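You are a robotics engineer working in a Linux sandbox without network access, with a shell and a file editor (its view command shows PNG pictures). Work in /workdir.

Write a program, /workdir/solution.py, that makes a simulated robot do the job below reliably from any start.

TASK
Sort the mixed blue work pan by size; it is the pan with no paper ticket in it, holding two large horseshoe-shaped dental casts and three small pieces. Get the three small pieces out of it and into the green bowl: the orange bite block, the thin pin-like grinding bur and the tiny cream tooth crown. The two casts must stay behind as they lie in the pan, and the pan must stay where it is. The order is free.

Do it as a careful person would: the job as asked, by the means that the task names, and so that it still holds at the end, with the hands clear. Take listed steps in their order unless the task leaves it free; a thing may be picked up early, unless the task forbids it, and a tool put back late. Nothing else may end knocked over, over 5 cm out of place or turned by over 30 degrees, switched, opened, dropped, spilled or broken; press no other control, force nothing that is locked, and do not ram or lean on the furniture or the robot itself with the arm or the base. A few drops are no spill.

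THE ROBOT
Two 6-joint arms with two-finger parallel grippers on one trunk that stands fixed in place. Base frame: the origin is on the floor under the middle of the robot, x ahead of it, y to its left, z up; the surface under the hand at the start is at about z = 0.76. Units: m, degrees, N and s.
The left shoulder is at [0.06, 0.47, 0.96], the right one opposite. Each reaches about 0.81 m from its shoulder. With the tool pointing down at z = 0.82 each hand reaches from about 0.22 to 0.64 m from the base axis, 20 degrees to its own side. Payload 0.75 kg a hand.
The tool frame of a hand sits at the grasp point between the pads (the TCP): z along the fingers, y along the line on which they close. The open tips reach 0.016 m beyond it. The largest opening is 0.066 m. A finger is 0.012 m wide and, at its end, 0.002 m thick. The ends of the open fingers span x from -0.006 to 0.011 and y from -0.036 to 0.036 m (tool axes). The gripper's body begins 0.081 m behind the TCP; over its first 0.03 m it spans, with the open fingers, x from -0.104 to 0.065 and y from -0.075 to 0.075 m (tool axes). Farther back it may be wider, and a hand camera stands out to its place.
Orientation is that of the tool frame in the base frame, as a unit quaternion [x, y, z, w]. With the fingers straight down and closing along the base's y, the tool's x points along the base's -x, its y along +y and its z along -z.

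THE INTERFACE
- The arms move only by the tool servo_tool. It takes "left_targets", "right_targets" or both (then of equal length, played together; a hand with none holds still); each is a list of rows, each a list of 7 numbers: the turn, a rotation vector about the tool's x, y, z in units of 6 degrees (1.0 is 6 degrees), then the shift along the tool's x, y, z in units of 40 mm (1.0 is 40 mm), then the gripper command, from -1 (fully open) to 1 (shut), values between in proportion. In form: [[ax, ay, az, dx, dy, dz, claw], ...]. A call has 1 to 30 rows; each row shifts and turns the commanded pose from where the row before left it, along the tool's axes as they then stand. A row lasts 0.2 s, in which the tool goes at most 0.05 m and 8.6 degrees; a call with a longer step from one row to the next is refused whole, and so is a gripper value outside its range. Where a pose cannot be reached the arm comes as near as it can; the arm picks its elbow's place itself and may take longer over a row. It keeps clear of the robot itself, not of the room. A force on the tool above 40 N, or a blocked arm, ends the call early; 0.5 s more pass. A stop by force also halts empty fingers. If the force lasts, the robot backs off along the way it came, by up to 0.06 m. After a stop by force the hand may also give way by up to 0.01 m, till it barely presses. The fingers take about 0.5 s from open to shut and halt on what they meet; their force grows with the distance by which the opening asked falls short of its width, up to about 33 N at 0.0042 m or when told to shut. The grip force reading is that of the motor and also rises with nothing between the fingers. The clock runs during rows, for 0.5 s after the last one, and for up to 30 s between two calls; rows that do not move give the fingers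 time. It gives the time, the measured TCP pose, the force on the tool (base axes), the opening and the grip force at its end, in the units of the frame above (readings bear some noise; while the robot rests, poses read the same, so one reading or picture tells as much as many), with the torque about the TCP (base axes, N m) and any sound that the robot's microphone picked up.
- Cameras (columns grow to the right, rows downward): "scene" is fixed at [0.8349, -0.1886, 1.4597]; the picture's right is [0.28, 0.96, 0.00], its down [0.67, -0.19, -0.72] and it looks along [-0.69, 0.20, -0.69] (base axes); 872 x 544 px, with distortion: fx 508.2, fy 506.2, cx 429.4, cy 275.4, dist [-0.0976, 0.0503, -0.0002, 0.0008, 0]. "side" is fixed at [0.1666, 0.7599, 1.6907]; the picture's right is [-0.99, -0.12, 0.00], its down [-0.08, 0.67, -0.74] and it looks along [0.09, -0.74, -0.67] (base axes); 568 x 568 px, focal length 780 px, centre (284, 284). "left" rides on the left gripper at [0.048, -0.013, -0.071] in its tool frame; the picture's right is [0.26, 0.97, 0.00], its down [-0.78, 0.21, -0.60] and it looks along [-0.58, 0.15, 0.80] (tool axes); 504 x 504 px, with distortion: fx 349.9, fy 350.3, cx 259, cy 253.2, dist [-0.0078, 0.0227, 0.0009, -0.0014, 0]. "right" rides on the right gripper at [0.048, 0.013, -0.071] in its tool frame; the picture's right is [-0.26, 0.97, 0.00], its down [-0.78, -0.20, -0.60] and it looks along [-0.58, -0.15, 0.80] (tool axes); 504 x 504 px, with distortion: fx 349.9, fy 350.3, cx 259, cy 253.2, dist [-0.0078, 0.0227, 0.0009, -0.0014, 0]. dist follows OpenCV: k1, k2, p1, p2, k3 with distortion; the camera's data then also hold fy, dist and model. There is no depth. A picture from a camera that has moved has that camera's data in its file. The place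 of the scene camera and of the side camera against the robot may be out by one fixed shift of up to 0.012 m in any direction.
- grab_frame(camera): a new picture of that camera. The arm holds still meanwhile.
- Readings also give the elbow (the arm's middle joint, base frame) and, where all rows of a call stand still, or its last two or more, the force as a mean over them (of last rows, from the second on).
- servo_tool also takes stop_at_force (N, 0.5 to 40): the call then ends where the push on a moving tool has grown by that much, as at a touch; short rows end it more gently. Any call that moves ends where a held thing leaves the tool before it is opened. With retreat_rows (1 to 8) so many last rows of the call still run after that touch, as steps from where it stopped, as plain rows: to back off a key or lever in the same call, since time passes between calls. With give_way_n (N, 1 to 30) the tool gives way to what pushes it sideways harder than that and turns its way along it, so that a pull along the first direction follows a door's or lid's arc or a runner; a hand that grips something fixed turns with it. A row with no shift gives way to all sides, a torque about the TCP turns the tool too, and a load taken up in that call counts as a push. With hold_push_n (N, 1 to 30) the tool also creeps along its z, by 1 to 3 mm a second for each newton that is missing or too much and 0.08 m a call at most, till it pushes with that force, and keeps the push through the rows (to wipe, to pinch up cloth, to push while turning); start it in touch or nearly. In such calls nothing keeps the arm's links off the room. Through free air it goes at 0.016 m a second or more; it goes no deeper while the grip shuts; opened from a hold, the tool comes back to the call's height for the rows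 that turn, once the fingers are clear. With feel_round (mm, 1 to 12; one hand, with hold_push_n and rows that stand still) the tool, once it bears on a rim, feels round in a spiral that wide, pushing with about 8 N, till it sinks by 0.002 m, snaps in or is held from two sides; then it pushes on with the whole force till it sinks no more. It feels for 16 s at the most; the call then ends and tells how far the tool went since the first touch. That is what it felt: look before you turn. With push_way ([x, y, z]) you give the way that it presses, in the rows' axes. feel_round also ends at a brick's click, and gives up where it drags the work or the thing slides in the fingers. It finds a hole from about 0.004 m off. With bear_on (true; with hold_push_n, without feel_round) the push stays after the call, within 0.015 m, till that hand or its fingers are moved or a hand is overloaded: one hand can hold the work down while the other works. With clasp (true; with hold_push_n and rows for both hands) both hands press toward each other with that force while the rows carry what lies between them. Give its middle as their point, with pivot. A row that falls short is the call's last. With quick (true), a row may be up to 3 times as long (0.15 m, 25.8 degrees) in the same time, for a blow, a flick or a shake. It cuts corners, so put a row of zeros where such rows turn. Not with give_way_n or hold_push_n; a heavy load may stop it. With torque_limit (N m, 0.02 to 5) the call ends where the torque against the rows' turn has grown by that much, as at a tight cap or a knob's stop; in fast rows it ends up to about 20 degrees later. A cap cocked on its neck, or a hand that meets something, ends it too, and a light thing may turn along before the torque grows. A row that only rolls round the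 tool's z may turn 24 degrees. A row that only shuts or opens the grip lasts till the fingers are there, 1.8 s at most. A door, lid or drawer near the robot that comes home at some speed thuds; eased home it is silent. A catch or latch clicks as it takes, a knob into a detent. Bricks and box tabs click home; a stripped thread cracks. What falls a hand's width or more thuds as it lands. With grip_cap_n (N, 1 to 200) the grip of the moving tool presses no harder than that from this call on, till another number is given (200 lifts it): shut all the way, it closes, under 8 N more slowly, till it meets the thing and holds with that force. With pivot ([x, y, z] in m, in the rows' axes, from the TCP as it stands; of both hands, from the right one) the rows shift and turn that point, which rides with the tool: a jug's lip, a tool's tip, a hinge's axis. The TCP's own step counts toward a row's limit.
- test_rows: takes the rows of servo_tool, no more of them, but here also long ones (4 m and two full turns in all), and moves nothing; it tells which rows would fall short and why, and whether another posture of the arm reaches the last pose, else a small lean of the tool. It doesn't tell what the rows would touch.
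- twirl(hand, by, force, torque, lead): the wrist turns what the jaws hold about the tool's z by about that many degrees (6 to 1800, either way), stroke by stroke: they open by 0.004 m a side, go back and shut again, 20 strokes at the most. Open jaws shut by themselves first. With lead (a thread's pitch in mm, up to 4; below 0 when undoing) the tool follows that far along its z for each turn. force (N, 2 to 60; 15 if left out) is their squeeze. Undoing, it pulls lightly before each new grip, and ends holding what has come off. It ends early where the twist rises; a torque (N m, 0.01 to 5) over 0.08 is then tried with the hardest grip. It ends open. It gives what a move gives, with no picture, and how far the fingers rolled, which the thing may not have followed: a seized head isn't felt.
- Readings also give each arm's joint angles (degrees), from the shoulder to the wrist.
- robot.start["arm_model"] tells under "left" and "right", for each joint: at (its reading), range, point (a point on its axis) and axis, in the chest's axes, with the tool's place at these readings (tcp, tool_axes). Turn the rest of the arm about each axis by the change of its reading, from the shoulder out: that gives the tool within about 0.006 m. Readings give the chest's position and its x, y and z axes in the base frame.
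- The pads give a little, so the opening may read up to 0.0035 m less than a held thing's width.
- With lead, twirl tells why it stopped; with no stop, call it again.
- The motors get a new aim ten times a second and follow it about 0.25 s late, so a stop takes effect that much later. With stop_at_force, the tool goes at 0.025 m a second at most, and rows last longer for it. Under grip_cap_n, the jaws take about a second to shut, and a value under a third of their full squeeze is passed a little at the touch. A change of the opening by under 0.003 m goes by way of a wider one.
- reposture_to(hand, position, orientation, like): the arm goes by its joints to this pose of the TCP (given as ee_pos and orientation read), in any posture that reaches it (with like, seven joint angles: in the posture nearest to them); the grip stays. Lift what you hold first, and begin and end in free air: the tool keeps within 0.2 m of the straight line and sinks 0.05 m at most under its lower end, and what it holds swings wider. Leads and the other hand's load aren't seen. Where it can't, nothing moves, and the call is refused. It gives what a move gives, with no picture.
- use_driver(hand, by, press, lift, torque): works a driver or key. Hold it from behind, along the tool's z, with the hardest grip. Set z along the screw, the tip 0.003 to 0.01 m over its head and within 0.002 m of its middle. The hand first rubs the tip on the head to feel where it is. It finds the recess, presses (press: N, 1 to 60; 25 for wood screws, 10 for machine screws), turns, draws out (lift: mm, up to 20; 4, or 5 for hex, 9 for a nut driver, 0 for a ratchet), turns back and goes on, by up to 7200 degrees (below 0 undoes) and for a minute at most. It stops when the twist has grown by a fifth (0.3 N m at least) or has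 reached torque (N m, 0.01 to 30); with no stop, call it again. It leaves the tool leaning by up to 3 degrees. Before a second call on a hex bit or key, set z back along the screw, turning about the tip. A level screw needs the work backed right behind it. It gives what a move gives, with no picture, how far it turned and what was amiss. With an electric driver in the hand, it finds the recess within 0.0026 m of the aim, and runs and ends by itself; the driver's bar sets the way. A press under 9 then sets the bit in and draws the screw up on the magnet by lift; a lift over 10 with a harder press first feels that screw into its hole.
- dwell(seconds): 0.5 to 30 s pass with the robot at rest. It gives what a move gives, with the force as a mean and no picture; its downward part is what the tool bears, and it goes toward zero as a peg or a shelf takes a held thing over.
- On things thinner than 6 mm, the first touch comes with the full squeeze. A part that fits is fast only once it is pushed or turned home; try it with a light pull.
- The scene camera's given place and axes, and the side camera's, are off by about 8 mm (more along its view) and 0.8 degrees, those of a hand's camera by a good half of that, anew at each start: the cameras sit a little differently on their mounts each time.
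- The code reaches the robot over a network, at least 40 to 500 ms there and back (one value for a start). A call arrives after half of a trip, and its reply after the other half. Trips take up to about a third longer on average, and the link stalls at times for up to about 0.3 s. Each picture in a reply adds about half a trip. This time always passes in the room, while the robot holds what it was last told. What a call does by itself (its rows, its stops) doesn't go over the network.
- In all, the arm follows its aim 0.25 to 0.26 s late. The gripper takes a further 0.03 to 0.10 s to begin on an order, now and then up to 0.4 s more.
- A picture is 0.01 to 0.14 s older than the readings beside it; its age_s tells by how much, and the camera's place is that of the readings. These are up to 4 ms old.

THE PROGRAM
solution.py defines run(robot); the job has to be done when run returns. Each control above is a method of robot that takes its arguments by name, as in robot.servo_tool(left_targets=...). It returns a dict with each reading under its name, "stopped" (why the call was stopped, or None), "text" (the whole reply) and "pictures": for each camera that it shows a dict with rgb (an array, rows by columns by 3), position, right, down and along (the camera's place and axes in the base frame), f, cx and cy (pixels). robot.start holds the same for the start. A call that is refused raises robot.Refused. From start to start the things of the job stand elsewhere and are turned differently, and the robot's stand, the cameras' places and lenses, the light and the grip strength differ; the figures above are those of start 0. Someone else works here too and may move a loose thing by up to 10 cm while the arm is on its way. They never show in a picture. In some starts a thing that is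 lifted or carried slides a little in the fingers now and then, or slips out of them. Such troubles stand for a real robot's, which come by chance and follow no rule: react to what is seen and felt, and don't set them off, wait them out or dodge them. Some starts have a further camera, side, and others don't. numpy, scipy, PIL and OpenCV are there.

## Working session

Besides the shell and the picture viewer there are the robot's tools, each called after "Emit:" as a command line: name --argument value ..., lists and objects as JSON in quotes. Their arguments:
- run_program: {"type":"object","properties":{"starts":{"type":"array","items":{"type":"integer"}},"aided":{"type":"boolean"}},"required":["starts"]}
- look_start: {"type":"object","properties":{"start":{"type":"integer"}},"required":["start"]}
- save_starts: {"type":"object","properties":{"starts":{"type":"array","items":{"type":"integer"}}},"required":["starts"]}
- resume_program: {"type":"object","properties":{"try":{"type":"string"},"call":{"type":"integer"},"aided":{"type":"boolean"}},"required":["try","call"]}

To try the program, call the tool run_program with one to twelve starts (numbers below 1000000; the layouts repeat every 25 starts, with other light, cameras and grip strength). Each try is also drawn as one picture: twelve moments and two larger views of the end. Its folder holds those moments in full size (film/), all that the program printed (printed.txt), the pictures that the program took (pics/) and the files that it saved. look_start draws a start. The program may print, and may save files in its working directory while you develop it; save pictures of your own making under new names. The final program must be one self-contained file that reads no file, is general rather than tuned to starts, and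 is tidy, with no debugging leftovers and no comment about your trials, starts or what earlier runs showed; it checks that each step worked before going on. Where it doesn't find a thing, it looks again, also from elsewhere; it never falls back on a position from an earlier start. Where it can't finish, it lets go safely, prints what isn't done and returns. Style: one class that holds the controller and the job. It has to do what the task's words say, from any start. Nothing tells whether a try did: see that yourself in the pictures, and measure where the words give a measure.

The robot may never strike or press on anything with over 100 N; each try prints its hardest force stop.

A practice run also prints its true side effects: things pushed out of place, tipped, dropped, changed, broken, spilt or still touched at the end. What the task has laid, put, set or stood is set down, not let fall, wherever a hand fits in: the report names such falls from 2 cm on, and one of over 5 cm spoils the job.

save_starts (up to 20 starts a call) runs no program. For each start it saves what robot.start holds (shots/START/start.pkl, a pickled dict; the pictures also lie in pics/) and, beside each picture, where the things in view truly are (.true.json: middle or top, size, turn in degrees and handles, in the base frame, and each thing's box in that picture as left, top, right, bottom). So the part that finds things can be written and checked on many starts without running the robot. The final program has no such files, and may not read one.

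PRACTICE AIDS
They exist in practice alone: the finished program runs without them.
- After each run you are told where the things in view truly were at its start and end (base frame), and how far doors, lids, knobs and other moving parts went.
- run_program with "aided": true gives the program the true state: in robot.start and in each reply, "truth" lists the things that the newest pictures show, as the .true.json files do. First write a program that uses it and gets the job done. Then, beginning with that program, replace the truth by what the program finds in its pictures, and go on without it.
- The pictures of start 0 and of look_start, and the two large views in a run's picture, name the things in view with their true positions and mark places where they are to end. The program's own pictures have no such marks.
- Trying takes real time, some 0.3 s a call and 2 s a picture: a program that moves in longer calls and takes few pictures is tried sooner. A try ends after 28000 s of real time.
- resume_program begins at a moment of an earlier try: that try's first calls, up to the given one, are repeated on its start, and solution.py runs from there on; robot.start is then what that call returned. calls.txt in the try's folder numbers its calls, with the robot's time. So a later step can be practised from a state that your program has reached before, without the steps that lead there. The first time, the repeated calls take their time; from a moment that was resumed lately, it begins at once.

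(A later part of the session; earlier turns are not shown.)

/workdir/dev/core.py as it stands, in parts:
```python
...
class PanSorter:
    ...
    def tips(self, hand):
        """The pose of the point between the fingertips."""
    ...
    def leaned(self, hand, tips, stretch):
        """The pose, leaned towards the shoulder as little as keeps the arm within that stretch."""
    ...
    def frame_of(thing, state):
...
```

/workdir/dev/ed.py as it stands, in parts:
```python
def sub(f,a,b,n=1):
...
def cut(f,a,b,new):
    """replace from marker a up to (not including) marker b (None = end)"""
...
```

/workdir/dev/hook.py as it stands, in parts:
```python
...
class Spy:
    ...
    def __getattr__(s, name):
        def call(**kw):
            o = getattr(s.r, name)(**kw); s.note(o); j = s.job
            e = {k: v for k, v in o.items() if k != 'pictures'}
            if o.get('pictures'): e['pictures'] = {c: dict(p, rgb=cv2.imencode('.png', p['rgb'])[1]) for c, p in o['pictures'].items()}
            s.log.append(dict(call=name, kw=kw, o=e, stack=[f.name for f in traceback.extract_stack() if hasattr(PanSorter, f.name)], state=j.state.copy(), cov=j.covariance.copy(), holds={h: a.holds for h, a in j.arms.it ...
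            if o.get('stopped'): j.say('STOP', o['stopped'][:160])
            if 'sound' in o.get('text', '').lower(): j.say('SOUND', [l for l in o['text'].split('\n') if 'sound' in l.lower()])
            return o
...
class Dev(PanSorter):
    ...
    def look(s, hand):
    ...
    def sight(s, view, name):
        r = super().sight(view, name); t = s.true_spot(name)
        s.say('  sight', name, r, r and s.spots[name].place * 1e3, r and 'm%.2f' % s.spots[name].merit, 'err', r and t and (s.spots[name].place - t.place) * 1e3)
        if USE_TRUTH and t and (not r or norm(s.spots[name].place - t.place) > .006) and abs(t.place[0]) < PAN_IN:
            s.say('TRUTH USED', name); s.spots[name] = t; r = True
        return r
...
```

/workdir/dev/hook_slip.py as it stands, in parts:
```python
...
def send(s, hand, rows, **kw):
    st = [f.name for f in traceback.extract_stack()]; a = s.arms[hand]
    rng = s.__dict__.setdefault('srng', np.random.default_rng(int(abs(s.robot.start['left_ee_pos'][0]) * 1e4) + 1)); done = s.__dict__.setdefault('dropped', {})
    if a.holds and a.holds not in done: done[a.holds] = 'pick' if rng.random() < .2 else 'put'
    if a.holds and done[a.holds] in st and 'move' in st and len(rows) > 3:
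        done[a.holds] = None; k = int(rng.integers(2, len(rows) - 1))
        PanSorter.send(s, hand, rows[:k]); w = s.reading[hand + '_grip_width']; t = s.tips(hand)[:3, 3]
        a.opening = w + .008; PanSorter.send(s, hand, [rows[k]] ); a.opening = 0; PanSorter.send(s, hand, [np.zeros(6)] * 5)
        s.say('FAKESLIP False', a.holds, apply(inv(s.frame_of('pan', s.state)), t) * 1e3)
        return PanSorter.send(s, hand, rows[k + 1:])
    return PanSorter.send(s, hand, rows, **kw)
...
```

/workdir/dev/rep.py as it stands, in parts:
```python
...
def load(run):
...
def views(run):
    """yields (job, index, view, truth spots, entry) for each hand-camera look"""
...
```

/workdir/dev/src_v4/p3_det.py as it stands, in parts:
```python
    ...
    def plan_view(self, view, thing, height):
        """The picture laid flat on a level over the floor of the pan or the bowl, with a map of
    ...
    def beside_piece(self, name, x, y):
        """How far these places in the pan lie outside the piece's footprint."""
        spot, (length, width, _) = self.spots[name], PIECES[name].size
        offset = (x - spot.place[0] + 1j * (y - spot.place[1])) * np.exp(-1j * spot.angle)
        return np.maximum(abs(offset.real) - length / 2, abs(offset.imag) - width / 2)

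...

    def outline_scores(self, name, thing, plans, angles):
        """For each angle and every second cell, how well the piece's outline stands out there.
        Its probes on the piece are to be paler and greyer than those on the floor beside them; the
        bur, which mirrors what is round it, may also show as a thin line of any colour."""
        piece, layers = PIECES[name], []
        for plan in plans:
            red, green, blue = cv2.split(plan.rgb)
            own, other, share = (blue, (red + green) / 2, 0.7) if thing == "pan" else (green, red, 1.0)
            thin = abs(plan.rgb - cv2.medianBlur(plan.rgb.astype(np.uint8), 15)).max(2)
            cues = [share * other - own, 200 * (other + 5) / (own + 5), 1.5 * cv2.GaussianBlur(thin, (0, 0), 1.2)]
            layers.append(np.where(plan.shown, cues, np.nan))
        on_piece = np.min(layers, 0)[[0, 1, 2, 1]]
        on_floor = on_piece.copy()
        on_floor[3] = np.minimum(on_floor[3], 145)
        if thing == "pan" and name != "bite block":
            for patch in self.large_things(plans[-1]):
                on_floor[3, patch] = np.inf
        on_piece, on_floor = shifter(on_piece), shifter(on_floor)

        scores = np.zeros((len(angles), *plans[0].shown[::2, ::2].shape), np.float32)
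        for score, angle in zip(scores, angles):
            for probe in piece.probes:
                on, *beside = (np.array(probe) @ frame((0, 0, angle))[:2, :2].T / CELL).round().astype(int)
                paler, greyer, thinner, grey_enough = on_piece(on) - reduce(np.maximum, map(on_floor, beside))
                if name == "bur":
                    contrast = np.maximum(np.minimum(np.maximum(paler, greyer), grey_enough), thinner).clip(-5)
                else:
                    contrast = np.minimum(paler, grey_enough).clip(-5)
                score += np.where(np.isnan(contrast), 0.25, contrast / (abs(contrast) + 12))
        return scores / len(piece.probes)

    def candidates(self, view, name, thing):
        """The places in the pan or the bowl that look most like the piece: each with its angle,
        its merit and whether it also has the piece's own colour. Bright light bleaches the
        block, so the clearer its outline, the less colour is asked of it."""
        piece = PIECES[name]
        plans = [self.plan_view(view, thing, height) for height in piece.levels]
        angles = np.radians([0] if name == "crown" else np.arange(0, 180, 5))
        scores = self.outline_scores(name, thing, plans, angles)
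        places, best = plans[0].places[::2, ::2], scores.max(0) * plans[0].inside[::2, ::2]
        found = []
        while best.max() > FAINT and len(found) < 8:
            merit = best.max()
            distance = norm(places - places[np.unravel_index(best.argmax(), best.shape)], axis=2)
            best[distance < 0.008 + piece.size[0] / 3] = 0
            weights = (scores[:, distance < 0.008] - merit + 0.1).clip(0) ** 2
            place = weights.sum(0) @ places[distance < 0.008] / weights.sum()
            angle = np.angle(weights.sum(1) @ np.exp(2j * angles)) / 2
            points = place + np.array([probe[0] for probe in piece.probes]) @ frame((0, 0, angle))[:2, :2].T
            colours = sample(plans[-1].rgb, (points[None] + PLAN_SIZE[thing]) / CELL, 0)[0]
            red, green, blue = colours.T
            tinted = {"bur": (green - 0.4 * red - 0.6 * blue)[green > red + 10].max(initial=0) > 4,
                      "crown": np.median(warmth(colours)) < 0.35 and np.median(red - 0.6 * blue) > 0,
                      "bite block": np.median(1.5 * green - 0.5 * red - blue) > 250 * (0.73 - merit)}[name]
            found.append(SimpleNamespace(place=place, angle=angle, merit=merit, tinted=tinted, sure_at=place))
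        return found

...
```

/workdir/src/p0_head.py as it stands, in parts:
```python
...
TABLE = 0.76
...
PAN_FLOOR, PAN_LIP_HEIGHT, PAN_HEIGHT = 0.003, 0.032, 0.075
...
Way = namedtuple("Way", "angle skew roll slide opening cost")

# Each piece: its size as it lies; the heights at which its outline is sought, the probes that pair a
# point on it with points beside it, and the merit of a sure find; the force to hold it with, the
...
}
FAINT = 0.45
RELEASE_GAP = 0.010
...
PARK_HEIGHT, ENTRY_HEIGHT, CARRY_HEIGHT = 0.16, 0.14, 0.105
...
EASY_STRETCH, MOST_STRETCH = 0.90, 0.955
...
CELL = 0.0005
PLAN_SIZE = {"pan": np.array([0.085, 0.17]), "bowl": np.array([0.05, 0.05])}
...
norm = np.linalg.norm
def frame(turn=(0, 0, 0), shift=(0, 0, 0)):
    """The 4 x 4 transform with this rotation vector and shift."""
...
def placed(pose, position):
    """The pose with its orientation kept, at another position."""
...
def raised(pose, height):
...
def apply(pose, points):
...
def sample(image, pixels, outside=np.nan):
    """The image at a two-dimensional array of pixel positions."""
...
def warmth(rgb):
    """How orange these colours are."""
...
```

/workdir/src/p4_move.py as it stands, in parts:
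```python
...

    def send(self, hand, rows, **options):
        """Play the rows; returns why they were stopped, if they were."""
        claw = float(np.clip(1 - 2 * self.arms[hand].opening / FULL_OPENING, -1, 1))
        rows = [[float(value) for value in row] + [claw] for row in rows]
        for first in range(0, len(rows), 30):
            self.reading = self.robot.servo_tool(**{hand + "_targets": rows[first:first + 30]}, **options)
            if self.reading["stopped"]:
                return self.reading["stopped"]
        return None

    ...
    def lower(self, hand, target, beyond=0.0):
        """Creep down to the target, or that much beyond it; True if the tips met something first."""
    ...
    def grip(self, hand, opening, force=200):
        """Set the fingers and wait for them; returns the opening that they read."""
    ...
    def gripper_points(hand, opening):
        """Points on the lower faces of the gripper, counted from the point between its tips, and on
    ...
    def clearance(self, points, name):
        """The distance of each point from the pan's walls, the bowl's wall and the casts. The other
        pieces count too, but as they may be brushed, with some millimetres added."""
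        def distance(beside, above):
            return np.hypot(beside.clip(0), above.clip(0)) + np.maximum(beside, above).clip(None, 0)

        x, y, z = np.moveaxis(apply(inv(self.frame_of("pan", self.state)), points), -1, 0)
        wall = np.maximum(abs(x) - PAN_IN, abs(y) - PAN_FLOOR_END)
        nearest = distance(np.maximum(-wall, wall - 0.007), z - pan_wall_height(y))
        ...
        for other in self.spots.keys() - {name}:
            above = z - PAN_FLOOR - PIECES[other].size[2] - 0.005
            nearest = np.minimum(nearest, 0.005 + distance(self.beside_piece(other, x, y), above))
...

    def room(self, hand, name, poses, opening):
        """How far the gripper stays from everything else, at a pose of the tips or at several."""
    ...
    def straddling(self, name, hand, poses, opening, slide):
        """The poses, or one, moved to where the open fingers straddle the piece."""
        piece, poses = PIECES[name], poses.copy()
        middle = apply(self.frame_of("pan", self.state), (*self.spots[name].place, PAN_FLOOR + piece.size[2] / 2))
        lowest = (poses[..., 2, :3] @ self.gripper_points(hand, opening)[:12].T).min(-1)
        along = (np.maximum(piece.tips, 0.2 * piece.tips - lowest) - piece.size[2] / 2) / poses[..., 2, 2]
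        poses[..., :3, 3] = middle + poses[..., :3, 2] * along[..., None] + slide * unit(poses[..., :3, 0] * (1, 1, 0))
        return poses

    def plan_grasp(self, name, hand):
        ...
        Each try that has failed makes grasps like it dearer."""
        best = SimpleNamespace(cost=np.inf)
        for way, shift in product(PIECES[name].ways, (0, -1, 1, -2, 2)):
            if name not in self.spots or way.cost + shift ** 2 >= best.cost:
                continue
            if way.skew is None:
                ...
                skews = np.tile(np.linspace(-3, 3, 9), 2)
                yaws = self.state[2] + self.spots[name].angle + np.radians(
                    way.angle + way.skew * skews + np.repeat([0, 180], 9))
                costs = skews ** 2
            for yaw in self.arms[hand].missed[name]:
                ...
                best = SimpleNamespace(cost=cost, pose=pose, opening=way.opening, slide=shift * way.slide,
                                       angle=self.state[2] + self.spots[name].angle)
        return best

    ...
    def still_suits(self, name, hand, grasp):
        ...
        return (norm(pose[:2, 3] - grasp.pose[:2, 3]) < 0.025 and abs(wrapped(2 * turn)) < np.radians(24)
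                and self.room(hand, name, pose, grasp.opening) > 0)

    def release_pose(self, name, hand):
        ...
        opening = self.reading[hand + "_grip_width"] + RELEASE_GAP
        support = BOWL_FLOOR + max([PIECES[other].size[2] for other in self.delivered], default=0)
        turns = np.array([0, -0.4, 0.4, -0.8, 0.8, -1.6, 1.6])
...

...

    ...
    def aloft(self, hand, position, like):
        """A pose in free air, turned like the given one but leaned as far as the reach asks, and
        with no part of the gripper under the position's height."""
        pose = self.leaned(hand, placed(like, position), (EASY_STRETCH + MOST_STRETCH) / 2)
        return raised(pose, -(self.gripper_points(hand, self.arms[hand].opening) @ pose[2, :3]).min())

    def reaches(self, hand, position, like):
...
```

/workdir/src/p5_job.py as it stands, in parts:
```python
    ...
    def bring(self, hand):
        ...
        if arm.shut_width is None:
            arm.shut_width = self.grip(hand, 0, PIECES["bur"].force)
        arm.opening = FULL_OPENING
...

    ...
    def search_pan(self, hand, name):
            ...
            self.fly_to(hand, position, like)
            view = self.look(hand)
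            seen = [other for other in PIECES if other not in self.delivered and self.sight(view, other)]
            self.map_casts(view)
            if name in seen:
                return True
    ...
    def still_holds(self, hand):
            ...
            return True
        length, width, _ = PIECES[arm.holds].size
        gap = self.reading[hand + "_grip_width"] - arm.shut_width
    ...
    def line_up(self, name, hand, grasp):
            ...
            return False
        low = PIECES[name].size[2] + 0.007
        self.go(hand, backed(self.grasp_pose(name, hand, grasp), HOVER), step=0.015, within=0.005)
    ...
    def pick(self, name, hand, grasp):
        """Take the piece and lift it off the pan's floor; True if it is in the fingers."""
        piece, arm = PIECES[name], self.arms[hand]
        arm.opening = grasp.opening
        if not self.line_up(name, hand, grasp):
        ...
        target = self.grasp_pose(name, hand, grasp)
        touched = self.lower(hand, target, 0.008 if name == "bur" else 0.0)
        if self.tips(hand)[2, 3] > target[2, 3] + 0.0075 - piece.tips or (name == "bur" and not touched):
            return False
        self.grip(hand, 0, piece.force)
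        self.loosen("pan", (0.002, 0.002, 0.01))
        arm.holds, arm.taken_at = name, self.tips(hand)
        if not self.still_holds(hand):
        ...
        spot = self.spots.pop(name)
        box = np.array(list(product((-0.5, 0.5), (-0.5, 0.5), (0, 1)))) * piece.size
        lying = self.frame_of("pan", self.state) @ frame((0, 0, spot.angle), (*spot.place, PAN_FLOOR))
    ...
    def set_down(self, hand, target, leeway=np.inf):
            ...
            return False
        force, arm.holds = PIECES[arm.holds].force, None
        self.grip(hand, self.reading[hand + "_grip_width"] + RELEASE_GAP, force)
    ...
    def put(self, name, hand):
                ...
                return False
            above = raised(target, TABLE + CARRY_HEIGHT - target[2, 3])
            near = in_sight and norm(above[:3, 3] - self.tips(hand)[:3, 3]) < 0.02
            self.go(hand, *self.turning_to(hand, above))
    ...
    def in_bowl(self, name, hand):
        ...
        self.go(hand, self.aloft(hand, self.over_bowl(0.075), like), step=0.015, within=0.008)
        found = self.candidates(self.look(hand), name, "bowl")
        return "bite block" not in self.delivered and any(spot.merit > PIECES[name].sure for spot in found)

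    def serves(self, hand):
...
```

```bash
cd /workdir; grep -n "variant" runs/012_start11/solution.py runs/014_start28/solution.py | cut -c1-260; for r in runs/012*; do grep -h "GRIP" $r/trace.txt | awk '{printf "%s %s %s %s %s| ", $1,$5,$6,$7,$8}' | cut -c1-900; echo; done; grep -n "def grip" -A8 runs/012_start11/solution.py runs/011_start11/solution.py | cut -c1-200
```

```text
runs/012_start11/solution.py:1358:        name = WHICH[k % len(WHICH)]; s.variant = k % VARIANTS
runs/012_start11/solution.py:1371:        R.append(f"{name[:2]}{s.variant}{hand[0]}c{g.cost:.0f}:{res}" + (f'@{n0}' if res != 'ok' else '') + (f' pan{d:.0f}' if d > 4.5 else ''))
runs/012_start11/solution.py:1384:    if opening==0 and 'pick' in [f.name for f in traceback.extract_stack()] and s.variant==1: _grip(s,hand,0,6)
runs/014_start28/solution.py:1391:        name = WHICH[k % len(WHICH)]; s.variant = k % VARIANTS
runs/014_start28/solution.py:1404:        R.append(f"{name[:2]}{s.variant}{hand[0]}c{g.cost:.0f}({at[0]:.0f},{at[1]:.0f}):{res}" + (f'@{n0}' if res != 'ok' else '') + (f' pan{d:.0f}' if d > 4.5 else ''))
7 -> (0.0, 23.8) | 28 -> (0.001, 33.5) | 40 0.009000000000000001 -> (0.0078, 0.0)| 63 -> (0.0014, 22.3) | 64 -> (0.0014, 22.7) | 76 0.0094 -> (0.0099, 0.2)| 98 -> (0.0, 24.3) | 99 0.014 -> (0.0138, 0.2)| 122 -> (0.002, 5.9) | 123 -> (0.002, 5.7) | 124 0.014 -> (0.0133, 0.1)| 147 -> (0.0011, 33.0) | 158 0.0091 -> (0.0101, 0.1)| 194 -> (0.001, 32.7) | 204 0.009000000000000001 -> (0.0081, 0.1)| 232 -> (0.0023, 3.7) | 233 -> (0.0023, 4.0) | 260 -> (0.003, 8.4) | 261 -> (0.0024, 32.8) | 271 0.0104 -> (0.0104, 0.1)| 294 -> (0.0, 25.9) | 295 0.014 -> (0.0143, 0.1)| 315 -> (0.0262, 6.2) | 316 -> (0.0256, 32.4) | 325 0.033600000000000005 -> (0.0336, 0.5)| 347 -> (0.001, 32.8) | 358 0.009000000000000001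 -> (0.0083, 0.7)| 379 -> (0.0012, 14.2) | 380 -> (0.0012, 13.8) | 381 0.014 -> (0.0143, 0.1)| 402 -> (0.0, 25.6) | 403 0.014 -> (0.0139, 0.0)| 427 -> (0.0014, 19.4) | 428 -> (0.0014, 19.3) | 439 0.

7 -> (0.0001, 15.7) | 34 -> (0.0012, 21.8) | 47 0.0092 -> (0.0082, 0.0)| 73 -> (0.0018, 7.7) | 74 -> (0.0012, 22.3) | 85 0.0092 -> (0.0085, 0.0)| 108 -> (0.0008, 21.8) | 117 0.0088 -> (0.0082, 0.1)| 143 -> (0.002, 4.6) | 144 -> (0.002, 4.0) | 155 0.01 -> (0.0099, 0.1)| 180 -> (0.0011, 21.6) | 190 0.0091 -> (0.0083, 0.0)| 213 -> (0.0017, 6.3) | 214 -> (0.0017, 6.3) | 225 0.0097 -> (0.0093, 0.1)| 253 -> (0.0012, 22.1) | 266 0.0092 -> (0.0085, 0.1)| 294 -> (0.0015, 7.5) | 295 -> (0.0015, 7.8) | 306 0.0095 -> (0.0094, 0.0)| 331 -> (0.0011, 21.9) | 341 0.0091 -> (0.0083, 0.1)| 363 -> (0.0017, 10.7) | 364 -> (0.0017, 10.6) | 373 0.0097 -> (0.009, 0.0)| 384 -> (0.0001, 16.0) | 410 -> (0.0005, 22.0) | 436 -> (0.002, 7.3) | 437 -> (0.002, 7.0) | 446 0.0095 -> (0.0095, 0.0)| 471 -> (0.0014, 22.1) | 480 0.0094 -> (0.0083, 0.1)| 501 -> (0.0022, 5.9) | 502 -> (0.0022, 5.4) | 512 0.0102 -> (0.0094, 0.

7 -> (0.0, 23.7) | 28 -> (0.0013, 33.0) | 40 0.0093 -> (0.0097, 0.1)| 61 -> (0.0013, 12.7) | 62 -> (0.0013, 12.7) | 63 0.014 -> (0.0146, 0.0)| 82 -> (0.0009, 33.0) | 93 0.0089 -> (0.0079, 0.1)| 113 -> (0.0019, 5.7) | 114 -> (0.0019, 5.8) | 115 0.014 -> (0.0137, 0.0)| 135 -> (0.001, 33.4) | 145 0.0089 -> (0.0077, 0.1)| 165 -> (0.0016, 8.6) | 166 -> (0.001, 32.6) | 175 0.009000000000000001 -> (0.0078, 0.0)| 195 -> (0.001, 32.4) | 204 0.009000000000000001 -> (0.008, 0.0)| 225 -> (0.0019, 12.5) | 226 -> (0.0019, 11.8) | 235 0.0099 -> (0.0092, 0.1)| 256 -> (0.0008, 32.5) | 265 0.0088 -> (0.0078, 0.0)| 286 -> (0.0017, 9.1) | 287 -> (0.001, 32.7) | 296 0.009000000000000001 -> (0.008, 0.0)| 318 ->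 (0.0013, 33.3) | 330 0.0093 -> (0.0102, 0.1)| 352 -> (0.0019, 6.3) | 353 -> (0.0019, 6.6) | 354 0.014 -> (0.0133, 0.2)| 375 -> (0.0009, 33.6) | 386 0.0089 -> (0.0083, 0.1)| 405 -> (0.0017, 8.2) | 406 -

runs/012_start11/solution.py:891:    def grip(self, hand, opening, force=200):
runs/012_start11/solution.py-892-        """Set the fingers and wait for them; returns the opening and the force that they read."""
runs/012_start11/solution.py-893-        self.arms[hand].opening = opening
runs/012_start11/solution.py-894-        self.send(hand, [np.zeros(6)] * (5 if opening == 0 else 3), grip_cap_n=force)
runs/012_start11/solution.py-895-        return self.reading[hand + "_grip_width"], self.reading[hand + "_grip_force"]
runs/012_start11/solution.py-896-
runs/012_start11/solution.py-897-    # ---- Choosing poses ----
runs/012_start11/solution.py-898-
runs/012_start11/solution.py-899-    @staticmethod
runs/012_start11/solution.py:900:    def gripper_points(hand, opening):
runs/012_start11/solution.py-901-        """Points on the lower faces of the gripper, counted from the point between its tips, and on
runs/012_start11/solution.py-902-        the line from there to its camera. The first twelve are the corners of the tips."""
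runs/012_start11/solution.py-903-        points = [(x * (0.005 + 0.025 * up) + 0.004 * (1 - up), side * (opening / 2 + 0.002 * out + 0.04 * up * out),
runs/012_start11/solution.py-904-                   TIP[2] - 0.096 * up)
runs/012_start11/solution.py-905-                  for up in np.linspace(0, 1, 13) for x in (-1, 0, 1) for side in (-1, 1) for out in (0, 1)]
runs/012_start11/solution.py-906-        camera = np.array([0.048, 0.013 if hand == "right" else -0.013, -0.071])
runs/012_start11/solution.py-907-        points += list(np.linspace(TIP, camera, 8)[3:])
runs/012_start11/solution.py-908-        points += product((0.042, 0.052, 0.062), camera[1] + np.array([-0.014, 0, 0.014]), (-0.062, -0.081))
--
runs/012_start11/solution.py:1383:def grip(s,hand,opening,force=200):
runs/012_start11/solution.py-1384-    if opening==0 and 'pick' in [f.name for f in traceback.extract_stack()] and s.variant==1: _grip(s,hand,0,6)
runs/012_start11/solution.py-1385-    return _grip(s,hand,opening,force)
runs/012_start11/solution.py-1386-Dev.grip=grip
--
runs/011_start11/solution.py:872:    def grip(self, hand, opening, force=200):
runs/011_start11/solution.py-873-        """Set the fingers and wait for them; returns the opening and the force that they read."""
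runs/011_start11/solution.py-874-        self.arms[hand].opening = opening
runs/011_start11/solution.py-875-        self.send(hand, [np.zeros(6)] * (5 if opening == 0 else 3), grip_cap_n=force)
runs/011_start11/solution.py-876-        return self.reading[hand + "_grip_width"], self.reading[hand + "_grip_force"]
runs/011_start11/solution.py-877-
runs/011_start11/solution.py-878-    # ---- Choosing poses ----
runs/011_start11/solution.py-879-
runs/011_start11/solution.py-880-    @staticmethod
runs/011_start11/solution.py:881:    def gripper_points(hand, opening):
runs/011_start11/solution.py-882-        """Points on the lower faces of the gripper, counted from the point between its tips, and on
runs/011_start11/solution.py-883-        the line from there to its camera. The first twelve are the corners of the tips."""
runs/011_start11/solution.py-884-        points = [(x * (0.005 + 0.025 * up) + 0.004 * (1 - up), side * (opening / 2 + 0.002 * out + 0.04 * up * out),
runs/011_start11/solution.py-885-                   TIP[2] - 0.096 * up)
runs/011_start11/solution.py-886-                  for up in np.linspace(0, 1, 13) for x in (-1, 0, 1) for side in (-1, 1) for out in (0, 1)]
runs/011_start11/solution.py-887-        camera = np.array([0.048, 0.013 if hand == "right" else -0.013, -0.071])
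runs/011_start11/solution.py-888-        points += list(np.linspace(TIP, camera, 8)[3:])
runs/011_start11/solution.py-889-        points += product((0.042, 0.052, 0.062), camera[1] + np.array([-0.014, 0, 0.014]), (-0.062, -0.081))
```

```bash
cd /workdir; export OMP_NUM_THREADS=1; cp -r src dev/src_v5; cat > /tmp/e.py <<'E'
import sys; sys.path.insert(0,'dev')
from ed import *
f='src/p0_head.py'
cut(f,'# Each piece: its size as it lies','FAINT = 0.45','''# A way in which a piece may lie: its size then; the heights at which its outline is sought, the probes
# that pair a point on it with points beside it, and the merit of a sure find; the force to hold it
# with, the height of the tips over the floor and the ways to take it.
Stance = namedtuple("Stance", "size levels probes sure force tips ways")


def block_stance(length, width, height, sure):
    """The bite block, resting on a face of this length and width."""
    sides = [((x, (width / 2 - 0.0025) * s), (x, (width / 2 + 0.0035) * s))
             for x in np.linspace(-0.36, 0.36, 7) * length for s in (-1, 1)]
    ends = [(((length / 2 - 0.006) * s, y), ((length / 2 + 0.002) * s, y))
            for y in np.linspace(-0.35, 0.35, 4) * width for s in (-1, 1)]
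    ways = [Way(0, 6, 4, length / 10, width + 0.02, 0), Way(0, 5, 4, length / 10, width + 0.011, 2),
            Way(90, 5, 2.5, width / 9, length + 0.013, 5)]
    return Stance(size=(length, width, height), levels=[0.002, height - 0.001], probes=sides + ends, sure=sure,
                  force=15, tips=max(0.003, height - 0.018), ways=ways)


GENTLE_GRIP = 7.5
PIECES = {
    "bur": [Stance(
        size=(0.027, 0.0024, 0.003), levels=[0.0015], sure=0.65,
        probes=([((x, 0), (x, 0.003), (x, -0.003)) for x in np.linspace(-0.012, 0.012, 13)]
                + [((0.011 * s, 0), (x * s, 0)) for x in (0.016, 0.0175, 0.02) for s in (-1, 1)]),
        force=GENTLE_GRIP, tips=0.0, ways=[Way(0, 15, 4, 0.003, 0.014, 0), Way(90, 10, 1.5, 0.001, 0.038, 12)])],
    "crown": [Stance(
        size=(0.010, 0.010, 0.010), levels=[0.002, 0.008], sure=0.7,
        probes=[np.outer((0.0028, r), (np.cos(a), np.sin(a)))
                for r in (0.008, 0.0115) for a in np.radians(np.arange(0, 360, 22.5))],
        force=12, tips=0.0025, ways=[Way(0, None, 6, 0.001, 0.025, 0), Way(0, None, 6, 0.001, 0.019, 3)])],
    "bite block": [block_stance(0.050, 0.026, 0.012, 0.62), block_stance(0.050, 0.012, 0.026, 0.68),
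                   block_stance(0.026, 0.012, 0.046, 0.68)],
}
''')
f='src/p3_det.py'
sub(f,'''        spot, (length, width, _) = self.spots[name], PIECES[name].size
''','''        spot = self.spots[name]
        length, width, _ = spot.stance.size
''')
sub(f,'def outline_scores(self, name, thing, plans, angles):','def outline_scores(self, name, stance, thing, plans, angles):')
sub(f,'        piece, layers = PIECES[name], []\n','        layers = []\n')
sub(f,'            for probe in piece.probes:','            for probe in stance.probes:')
sub(f,'scores / len(piece.probes)','scores / len(stance.probes)')
cut(f,'    def candidates(',None,'''    def candidates(self, view, name, stance, thing):
        """The places in the pan or the bowl that look most like the piece in this stance: each with its
        angle, its merit and whether it also has the piece's own colour. Bright light bleaches the
        block, so the clearer its outline, the less colour is asked of it."""
        plans = [self.plan_view(view, thing, height) for height in stance.levels]
        angles = np.radians([0] if name == "crown" else np.arange(0, 180, 5))
        scores = self.outline_scores(name, stance, thing, plans, angles)
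        places, best = plans[0].places[::2, ::2], scores.max(0) * plans[0].inside[::2, ::2]
        found = []
        while best.max() > FAINT and len(found) < 8:
            merit = best.max()
            distance = norm(places - places[np.unravel_index(best.argmax(), best.shape)], axis=2)
            best[distance < 0.008 + stance.size[0] / 3] = 0
            weights = (scores[:, distance < 0.008] - merit + 0.1).clip(0) ** 2
            place = weights.sum(0) @ places[distance < 0.008] / weights.sum()
            angle = np.angle(weights.sum(1) @ np.exp(2j * angles)) / 2
            points = place + np.array([probe[0] for probe in stance.probes]) @ frame((0, 0, angle))[:2, :2].T
            colours = sample(plans[-1].rgb, (points[None] + PLAN_SIZE[thing]) / CELL, 0)[0]
            red, green, blue = colours.T
            tinted = {"bur": (green - 0.4 * red - 0.6 * blue)[green > red + 10].max(initial=0) > 4,
                      "crown": np.median(warmth(colours)) < 0.35 and np.median(red - 0.6 * blue) > 0,
                      "bite block": np.median(1.5 * green - 0.5 * red - blue) > 250 * (0.73 - merit)}[name]
            found.append(SimpleNamespace(stance=stance, place=place, angle=angle, sure_at=place, tinted=tinted,
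                                         merit=merit - stance.sure))
        return found

    def sight(self, view, name):
        """Note where the view shows the piece in the pan; False if it does not show it. Where and as
        the piece was last seen clearly a faint outline will do, else it must be beyond doubt."""
        known, rated = self.spots.get(name), []
        for spot in (spot for stance in PIECES[name] for spot in self.candidates(view, name, stance, "pan")):
            near = known and norm(spot.place - known.sure_at) < 0.012
            if near and spot.stance is known.stance:
                if spot.merit < 0:
                    spot.angle, spot.sure_at = known.angle, known.sure_at
                rated.append((spot.merit + 0.2, spot))
            elif spot.tinted and spot.merit > 0:
                rated.append((spot.merit + (0.17 if near else 0), spot))
        if rated:
            self.spots[name] = max(rated, key=lambda pair: pair[0])[1]
        return bool(rated)

''')
f='src/p4_move.py'
sub(f,'above = z - PAN_FLOOR - PIECES[other].size[2] - 0.005','above = z - PAN_FLOOR - self.spots[other].stance.size[2] - 0.005')
sub(f,'''        piece, poses = PIECES[name], poses.copy()
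        middle = apply(self.frame_of("pan", self.state), (*self.spots[name].place, PAN_FLOOR + piece.size[2] / 2))
''','''        stance, poses = self.spots[name].stance, poses.copy()
        height = max(stance.size[2] / 2, stance.tips + 0.003)
        middle = apply(self.frame_of("pan", self.state), (*self.spots[name].place, PAN_FLOOR + height))
''') if 0 else None
sub(f,'''        piece, poses = PIECES[name], poses.copy()
        middle = apply(self.frame_of("pan", self.state), (*self.spots[name].place, PAN_FLOOR + piece.size[2] / 2))
''','''        stance, poses = self.spots[name].stance, poses.copy()
        height = (stance.tips + stance.size[2]) / 2
        middle = apply(self.frame_of("pan", self.state), (*self.spots[name].place, PAN_FLOOR + height))
''')
sub(f,'(np.maximum(piece.tips, 0.2 * piece.tips - lowest) - piece.size[2] / 2)','(np.maximum(stance.tips, 0.2 * stance.tips - lowest) - height)')
sub(f,'''        best = SimpleNamespace(cost=np.inf)
        for way, shift in product(PIECES[name].ways, (0, -1, 1, -2, 2)):
            if name not in self.spots or way.cost + shift ** 2 >= best.cost:
''','''        best, spot = SimpleNamespace(cost=np.inf), self.spots.get(name)
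        for way, shift in product(spot.stance.ways if spot else (), (0, -1, 1, -2, 2)):
            if way.cost + shift ** 2 >= best.cost:
''')
sub(f,'''                yaws = self.state[2] + self.spots[name].angle + np.radians(
                    way.angle + way.skew * skews + np.repeat([0, 180], 9))
''','''                yaws = self.state[2] + spot.angle + np.radians(way.angle + way.skew * skews + np.repeat([0, 180], 9))
''')
sub(f,'''angle=self.state[2] + self.spots[name].angle)''','''stance=spot.stance, angle=self.state[2] + spot.angle)''')
sub(f,'''                and self.room(hand, name, pose, grasp.opening) > 0)''','''                and self.spots[name].stance is grasp.stance and self.room(hand, name, pose, grasp.opening) > 0)''')
sub(f,'max([PIECES[other].size[2] for other','max([PIECES[other][0].size[2] for other')
sub(f,'''        with no part of the gripper under the position's height."""
        pose = self.leaned(hand, placed(like, position), (EASY_STRETCH + MOST_STRETCH) / 2)
        return raised(pose, -(self.gripper_points(hand, self.arms[hand].opening) @ pose[2, :3]).min())
''','''        with no part of the gripper or its load under the position's height."""
        arm = self.arms[hand]
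        pose = self.leaned(hand, placed(like, position), (EASY_STRETCH + MOST_STRETCH) / 2)
        points = np.vstack([self.gripper_points(hand, arm.opening), *(arm.load if arm.holds else ())])
        return raised(pose, -(points @ pose[2, :3]).min())
''')
f='src/p5_job.py'
sub(f,'self.grip(hand, 0, PIECES["bur"].force)','self.grip(hand, 0, GENTLE_GRIP)')
sub(f,'length, width, _ = PIECES[arm.holds].size','length, width, _ = arm.holds.size')
sub(f,'low = PIECES[name].size[2] + 0.007','low = grasp.stance.size[2] - grasp.stance.tips + 0.009')
sub(f,'''        piece, arm = PIECES[name], self.arms[hand]
''','''        stance, arm = grasp.stance, self.arms[hand]
''')
sub(f,'''        touched = self.lower(hand, target, 0.008 if name == "bur" else 0.0)
        if self.tips(hand)[2, 3] > target[2, 3] + 0.0075 - piece.tips or (name == "bur" and not touched):
            return False
        self.grip(hand, 0, piece.force)
''','''        on_floor = stance.tips == 0
        touched = self.lower(hand, target, 0.008 if on_floor else 0.0)
        if self.tips(hand)[2, 3] > target[2, 3] + (0.0075 if on_floor else 0.005) or (on_floor and not touched):
            return False
        self.grip(hand, 0, stance.force)
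''')
sub(f,'arm.holds, arm.taken_at = name, self.tips(hand)','arm.holds, arm.taken_at = stance, self.tips(hand)')
sub(f,'* piece.size','* stance.size')
sub(f,'force, arm.holds = PIECES[arm.holds].force, None','force, arm.holds = arm.holds.force, None')
sub(f,'''            above = raised(target, TABLE + CARRY_HEIGHT - target[2, 3])
''','''            above = raised(target, TABLE + CARRY_HEIGHT - apply(target, self.arms[hand].load)[:, 2].min())
''')
sub(f,'''        found = self.candidates(self.look(hand), name, "bowl")
        return "bite block" not in self.delivered and any(spot.merit > PIECES[name].sure for spot in found)
''','''        view = self.look(hand)
        found = (spot for stance in PIECES[name] for spot in self.candidates(view, name, stance, "bowl"))
        return "bite block" not in self.delivered and any(spot.merit > 0 for spot in found)
''')
sub('dev/hook.py','holds={h: a.holds for h, a in j.arms.items()}','holds={h: a.holds and tuple(a.holds.size) for h, a in j.arms.items()}')
sub('dev/hook.py',"r and 'm%.2f' % s.spots[name].merit,","r and 'm%.2f s%d' % (s.spots[name].merit + s.spots[name].stance.sure, [x is s.spots[name].stance for x in PIECES[name]].index(True)),")
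sub('dev/hook_slip.py',"    if a.holds and a.holds not in done: done[a.holds] = 'pick' if rng.random() < .2 else 'put'\n    if a.holds and done[a.holds] in st","    nm = a.holds and [n for n in PIECES if any(x is a.holds for x in PIECES[n])][0]\n    if a.holds and nm not in done: done[nm] = ('pick' if rng.random() < .2 else 'put') if nm in SLIPS else None\n    if a.holds and done[nm] in st")
sub('dev/hook_slip.py',"done[a.holds] = None; k","done[nm] = None; k")
sub('dev/hook_slip.py',"'FAKESLIP False', a.holds,","'FAKESLIP False', nm,")
sub('dev/hook_slip.py',"def send(s","SLIPS = ('bur', 'crown', 'bite block')\ndef send(s")
E
python /tmp/e.py; dev/mk.sh; cat > dev/st1.py <<'E'
import sys,time; sys.path.insert(0,'dev')
from rep import *
a=sys.argv[1:]
for run,lo,hi in zip(a[::3],a[1::3],a[2::3]):
    for j,i,v,S,e in views(run):
        if not int(lo)<=i<=int(hi) or e['holds'][v.camera] or 'bite block' in e['delivered'] or 'in_bowl' in e['stack']: continue
        t0=time.time(); o=[]
        for st in PIECES['bite block']:
            c=j.candidates(v,'bite block',st,'pan')
            o.append(' '.join('%.2f%s(%.0f,%.0f,%.0f)'%(s.merit+st.sure,'*' if s.tinted else '',*s.place*1e3,np.degrees(s.angle)) for s in c[:2] if s.merit+st.sure>.55))
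        t=S.get(('pan','bite block'))
        print(run[:3],run[9:],i,'z%.0f'%((j.tips(v.camera)[2,3]-TABLE)*1e3),' | '.join('%-22s'%x for x in o),t and (t.place*1e3).round(),flush=True)
E
(python dev/st1.py 018_start77 171 200 > /tmp/a.txt &  python dev/st1.py 018_start78 175 250 > /tmp/b.txt; wait); cat /tmp/a.txt /tmp/b.txt
```

```text
018 77 174 z106                        | 0.61(32,-37,21) 0.60(15,-53,70) | 0.79*(-34,5,-30)       None
018 77 176 z103                        | 0.58(-19,-4,-26) 0.56(32,-39,21) | 0.73*(-31,1,-26)       None
018 77 178 z106 0.59(-34,1,58) 0.58(41,-88,-20) | 0.64(40,-83,-9) 0.61(-19,-97,-46) | 0.91*(-34,3,-30) 0.65(15,-50,48) None
018 77 180 z105 0.59(24,-76,-48)       |                        |                        None
018 77 182 z105                        | 0.63(31,-43,18)        | 0.59(28,-44,-10)       None
018 77 184 z106 0.70(-28,18,-90) 0.58(-26,-98,-24) | 0.81*(-23,-100,-44) 0.66(30,-45,19) | 0.69*(-34,2,-22) 0.64(27,-54,26) None
018 77 193 z106                        | 0.63(32,-38,20) 0.60(15,-54,69) | 0.78*(-34,4,-30)       None
018 77 195 z105                        | 0.59(-19,-3,-25) 0.56(31,-39,22) | 0.72*(-31,2,-26)       None
018 77 197 z105 0.59(-34,2,57) 0.57(40,-88,-19) | 0.63(40,-82,-9) 0.62(-19,-97,-46) | 0.90*(-34,3,-30) 0.66(15,-50,44) None
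018 77 199 z106 0.59(24,-77,-44)       |                        | 0.57(17,-72,-22)       None
018 78 178 z110 0.93*(1,-3,-76)        | 0.87*(-3,-0,-76)       | 0.83*(-8,1,-76) 0.72(6,-25,18) [ 2. -3.]
018 78 180 z107 0.93*(1,-2,-76) 0.60(23,-79,-57) | 0.70*(-4,-1,-75) 0.63(23,-77,-38) | 0.76*(3,-5,30) 0.66(-17,-158,30) [ 2. -3.]
018 78 182 z43 0.93*(2,-2,-76)        | 0.71*(-4,0,-75)        | 0.90*(1,7,-75) 0.75(11,-21,42) [ 2. -3.]
018 78 191 z25 0.93*(1,-2,-76)        | 0.59*(-2,0,-82)        | 0.93*(2,9,-76) 0.85*(11,-19,61) [ 2. -3.]
018 78 203 z114 0.63(25,-4,-74)        | 0.77*(21,-2,-73)       | 0.57(11,-65,75)        [21.  0.]
018 78 205 z103 0.76(26,-0,-72) 0.57(-26,-99,-33) | 0.77*(21,-0,-72) 0.59(-16,-114,-79) | 0.64(-25,-112,-85)     [21.  0.]
018 78 207 z112 0.57(42,-89,-11)       | 0.86*(23,-1,-73) 0.69(-19,-97,-43) | 0.69*(19,1,-78) 0.64(13,-54,46) [21.  0.]
018 78 209 z115                        | 0.87*(23,-0,-71) 0.61(-20,-96,-45) | 0.73*(18,4,-72) 0.65(-6,-154,87) [21.  0.]
018 78 211 z113 0.56(49,-86,5) 0.56(37,-45,18) | 0.72*(20,1,-73)        | 0.58(25,-79,4) 0.56(-15,-104,69) [21.  0.]
018 78 213 z108 0.58(40,-46,15)        | 0.64(32,-45,16)        | 0.71(31,-47,22)        [21.  0.]
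018 78 215 z106 0.60(25,8,-71) 0.58(-15,-118,-87) | 0.80*(-23,-101,-44) 0.72*(20,3,-72) | 0.62(25,-56,26) 0.57(-41,-99,8) [21.  0.]
018 78 225 z134 0.82*(29,0,-73)        | 0.83*(23,-0,-72)       |                        [21.  0.]
018 78 227 z122 0.60(24,-3,-73)        | 0.79*(21,-1,-72)       |                        [21.  0.]
018 78 229 z117 0.75(27,-1,-72) 0.57(-25,-99,-37) | 0.77*(22,-1,-72) 0.61(-13,-113,-81) | 0.62(-25,-112,64)      [21.  0.]
018 78 232 z107                        | 0.79*(21,-1,-72) 0.61(-12,-118,84) | 0.67(16,-56,-42) 0.66(-20,-97,-86) [21.  0.]
018 78 234 z108 0.55(-27,-97,-33)      | 0.86*(23,-0,-67) 0.63(-12,-117,84) | 0.70*(19,7,-52) 0.69(14,-48,52) [21.  0.]
018 78 236 z114 0.58(-26,-99,-29)      | 0.64*(20,2,-74) 0.56(-28,-96,-14) | 0.57(-37,-89,16) 0.55(12,-76,-61) [21.  0.]
018 78 240 z116 0.61(24,-4,-72)        | 0.78*(21,-2,-72)       | 0.55(10,-62,73)        [21.  0.]
018 78 242 z115 0.75(27,-0,-72) 0.55(-25,-99,-37) | 0.77*(22,-0,-72) 0.60(-13,-113,-81) | 0.62(-25,-112,61)      [21.  0.]
018 78 244 z109                        | 0.79*(21,-1,-72) 0.62(40,-84,-5) | 0.67(16,-57,-43) 0.66(-19,-97,-89) [21.  0.]
018 78 246 z108                        | 0.84*(23,-0,-67) 0.64(-12,-118,83) | 0.70(-19,-98,85) 0.69*(18,7,-54) [21.  0.]
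018 78 248 z120 0.59(-25,-101,-31)     | 0.67*(21,0,-73)        | 0.59(12,-78,-61) 0.57(14,-51,54) [21.  0.]
```

```bash
cd /workdir; export OMP_NUM_THREADS=1; sed -n '/^178 /,/^199 /p' runs/018_start78/trace.txt | cut -c1-150 | grep -v "look {" | tail -16; echo; grep -B9 -A3 STOP runs/018_start81/trace.txt | cut -c1-150; python - <<'E'
import pickle
for r,i in (('018_start78',198),):
    d=pickle.load(open(f'runs/{r}/log.pkl','rb')); print(d['log'][i-1]['o']['text'][:900])
E
grep -l "held thing left" runs/*/trace.txt
```

```text
408 880.2   sight bite block False False False err False
409 885.5   mv r search_pan/fly_to/go z109.9 err [ 0.4  2.9  0.7] rot0.5 F [-3 -4  2] w 0.066
410 885.5   sight bite block False False False err False
411 889.6   mv r search_pan/fly_to/go z109.4 err [-1.0 -2.7 -1.9] rot0.8 F [-11 -17   0] w 0.066
412 889.6   sight bite block False False False err False
413 895.5   mv r search_pan/fly_to/go z100.5 err [-2.2 -0.8 -7.3] rot0.9 F [20 19 -2] w 0.066
414 896.7   mv r search_pan/fly_to/go z103.5 err [-2.1 -0.6 -4.4] rot0.7 F [-2  0 -9] w 0.066
415 896.7   sight bite block False False False err False
416 902.4   mv r search_pan/fly_to/go z106.1 err [-1.4  0.8  1.1] rot0.3 F [20 20 -1] w 0.066
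417 902.4   sight bite block False False False err False
418 906.4   mv r search_pan/fly_to/go z107.2 err [ 0.0  1.2  2.2] rot0.5 F [16 15 -1] w 0.066
419 906.4   sight bite block False False False err False
419 906.4 SEARCH_PAN right bite block -> False 
419 906.4 PUT_BACK right -> None 
420 911.7   mv r clear_away/park/go z158.0 err [-2.6 -0.7 -2.0] rot0.6 F [-1 -3 -9] w 0.066
421 914.7   mv r clear_away/park/go z161.8 err [-0.3 -1.3  1.8] rot1.5 F [  8  10   0] w 0.066

 75 148.6   cr l z8.5 ask [ 0.7 -0.7 -4.1] got [ 2.4 -1.8 -3.6] F [-6  7  4] w 0.0142
 76 149.6   cr l z8.7 ask [-0.9  0.5 -1.9] got [ 1.1 -1.1  0.2] F [ 0  0  4] w 0.0142
 77 150.7   cr l z8.6 ask [-0.0  0.0 -0.0] got [-0.5 -0.1 -0.1] F [-7  7  1] w 0.0142
 78 151.7   cr l z7.3 ask [-0.0  0.0 -2.0] got [ 0.1  0.3 -1.3] F [-4  4  4] w 0.0142
 79 152.7   cr l z4.9 ask [-1.4  1.2 -1.5] got [-1.7  1.9 -2.5] F [-8  9  3] w 0.0142
 80 153.8   cr l z4.8 ask [-0.2 -0.1 -1.5] got [-0.0 -0.1 -0.1] F [-9 12  4] w 0.0142
 81 154.9   cr l z4.7 ask [-0.2 -0.1 -1.5] got [ 0.0 -0.0 -0.1] F [-4  6  7] w 0.0142
 81 154.9 LOWER left 0.008 -> True 
 82 157.1 GRIP left 7.5 -> 0.0021 9.9
 83 157.1 STOP stopped in row 4 (left hand): the held thing left the tool; the commanded pose is now the measured one
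 83 158.4   mv l pick/go z18.4 err [  0.1  -1.6 -26.7] rot0.6 F [ 3 -4  6] w 0.0001
 83 158.4 PICK bur left -> False 
 83 158.4 PUT_BACK left -> None 
time_s: 410.5
left_ee_pos: [0.2099, 0.3479, 0.9375]
left_orientation: [0.027, 0.999, 0.011, 0.016]
left_ft_force: [-0.5, -0.1, 0.2]
left_wrist_torque: [0.03, -0.01, 0.01]
left_grip_width: 0.0658
left_grip_force: 0.0
left_joint angles: [41.3, -27.4, 0.0, 140.3, -2.3, 66.5, 39.1]
left_elbow: [0.0022, 0.5252, 1.2521]
right_ee_pos: [0.4607, -0.068, 0.8267]
right_orientation: [0.621, 0.782, 0.04, -0.045]
right_ft_force: [7.2, 7.3, 2.4]
right_wrist_torque: [-0.32, 0.27, 0.03]
right_grip_width: 0.0
right_grip_force: 20.7
right_joint angles: [43.0, 49.4, 0.0, 57.1, 6.2, 69.8, 117.9]
right_elbow: [0.2536, -0.2885, 1.1109]
right joints allow a turn about the tool's z of: [50.0, -290.0]
chest position: [0.0, 0.0, 0.96]
chest axes: [[1.0, 0.0, 0.0], [0.0, 1.0, 0.0], [0.0, 0.0, 1.0]]
stopped in row 6 (right hand): the held thing left the tool; the commanded pose is now the measured one
runs/012_start13/trace.txt
runs/016_start53/trace.txt
runs/018_start78/trace.txt
runs/018_start81/trace.txt
```

```bash
cd /workdir; export OMP_NUM_THREADS=1; grep -B7 -A1 STOP runs/018_start78/trace.txt | cut -c1-150; echo; grep -B4 -A2 STOP runs/016_start53/trace.txt | cut -c1-150; python dev/c6.py 018_start78 180 191 018_start81 60 73
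```

```text
192 401.3   cr r z14.6 ask [ -0.2  -0.8 -10.3] got [ -0.7  -0.8 -10.5] F [-14 -14   5] w 0.0465
193 402.3   cr r z11.3 ask [ 0.3 -0.2 -4.0] got [ 0.6 -0.4 -3.4] F [-15 -14   3] w 0.0465
194 403.3   cr r z9.4 ask [-0.1  0.1 -2.0] got [ 0.5  0.6 -1.9] F [-11 -11   4] w 0.0465
195 404.3   cr r z9.3 ask [-0.5 -0.4 -1.5] got [ 0.6  0.5 -0.1] F [-2 -3  4] w 0.0465
196 405.3   cr r z6.0 ask [-0.0 -0.0 -1.5] got [-1.3 -0.5 -3.2] F [-19 -18   2] w 0.0465
196 405.3 LOWER right 0.0 -> False 
197 407.7 GRIP right -> 0.0255 15.2
198 407.7 STOP stopped in row 6 (right hand): the held thing left the tool; the commanded pose is now the measured one
198 410.5   mv r pick/go z49.5 err [ 2.4  0.3  3.8] rot0.6 F [ 7  7  2] w 0.0

 35  68.3   cr r z4.1 ask [-0.1 -0.0 -1.5] got [ 0.0  0.0 -0.1] F [-6 -6  5] w 0.0137
 36  69.4   cr r z4.0 ask [-0.0 -0.0 -1.5] got [ 0.2  0.2 -0.1] F [-22 -24   6] w 0.0138
 37  70.4   cr r z4.0 ask [-0.0 -0.0 -1.5] got [-0.0  0.1  0.0] F [-10 -12   7] w 0.0138
 37  70.4 LOWER right 0.008 -> True 
 38  70.4 STOP stopped in row 5 (right hand): the held thing left the tool; the commanded pose is now the measured one
 38  72.3 GRIP right 7.5 -> 0.0 25.5
 39  74.2 GRIP right 0.014 -> 0.0142 0.2
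```

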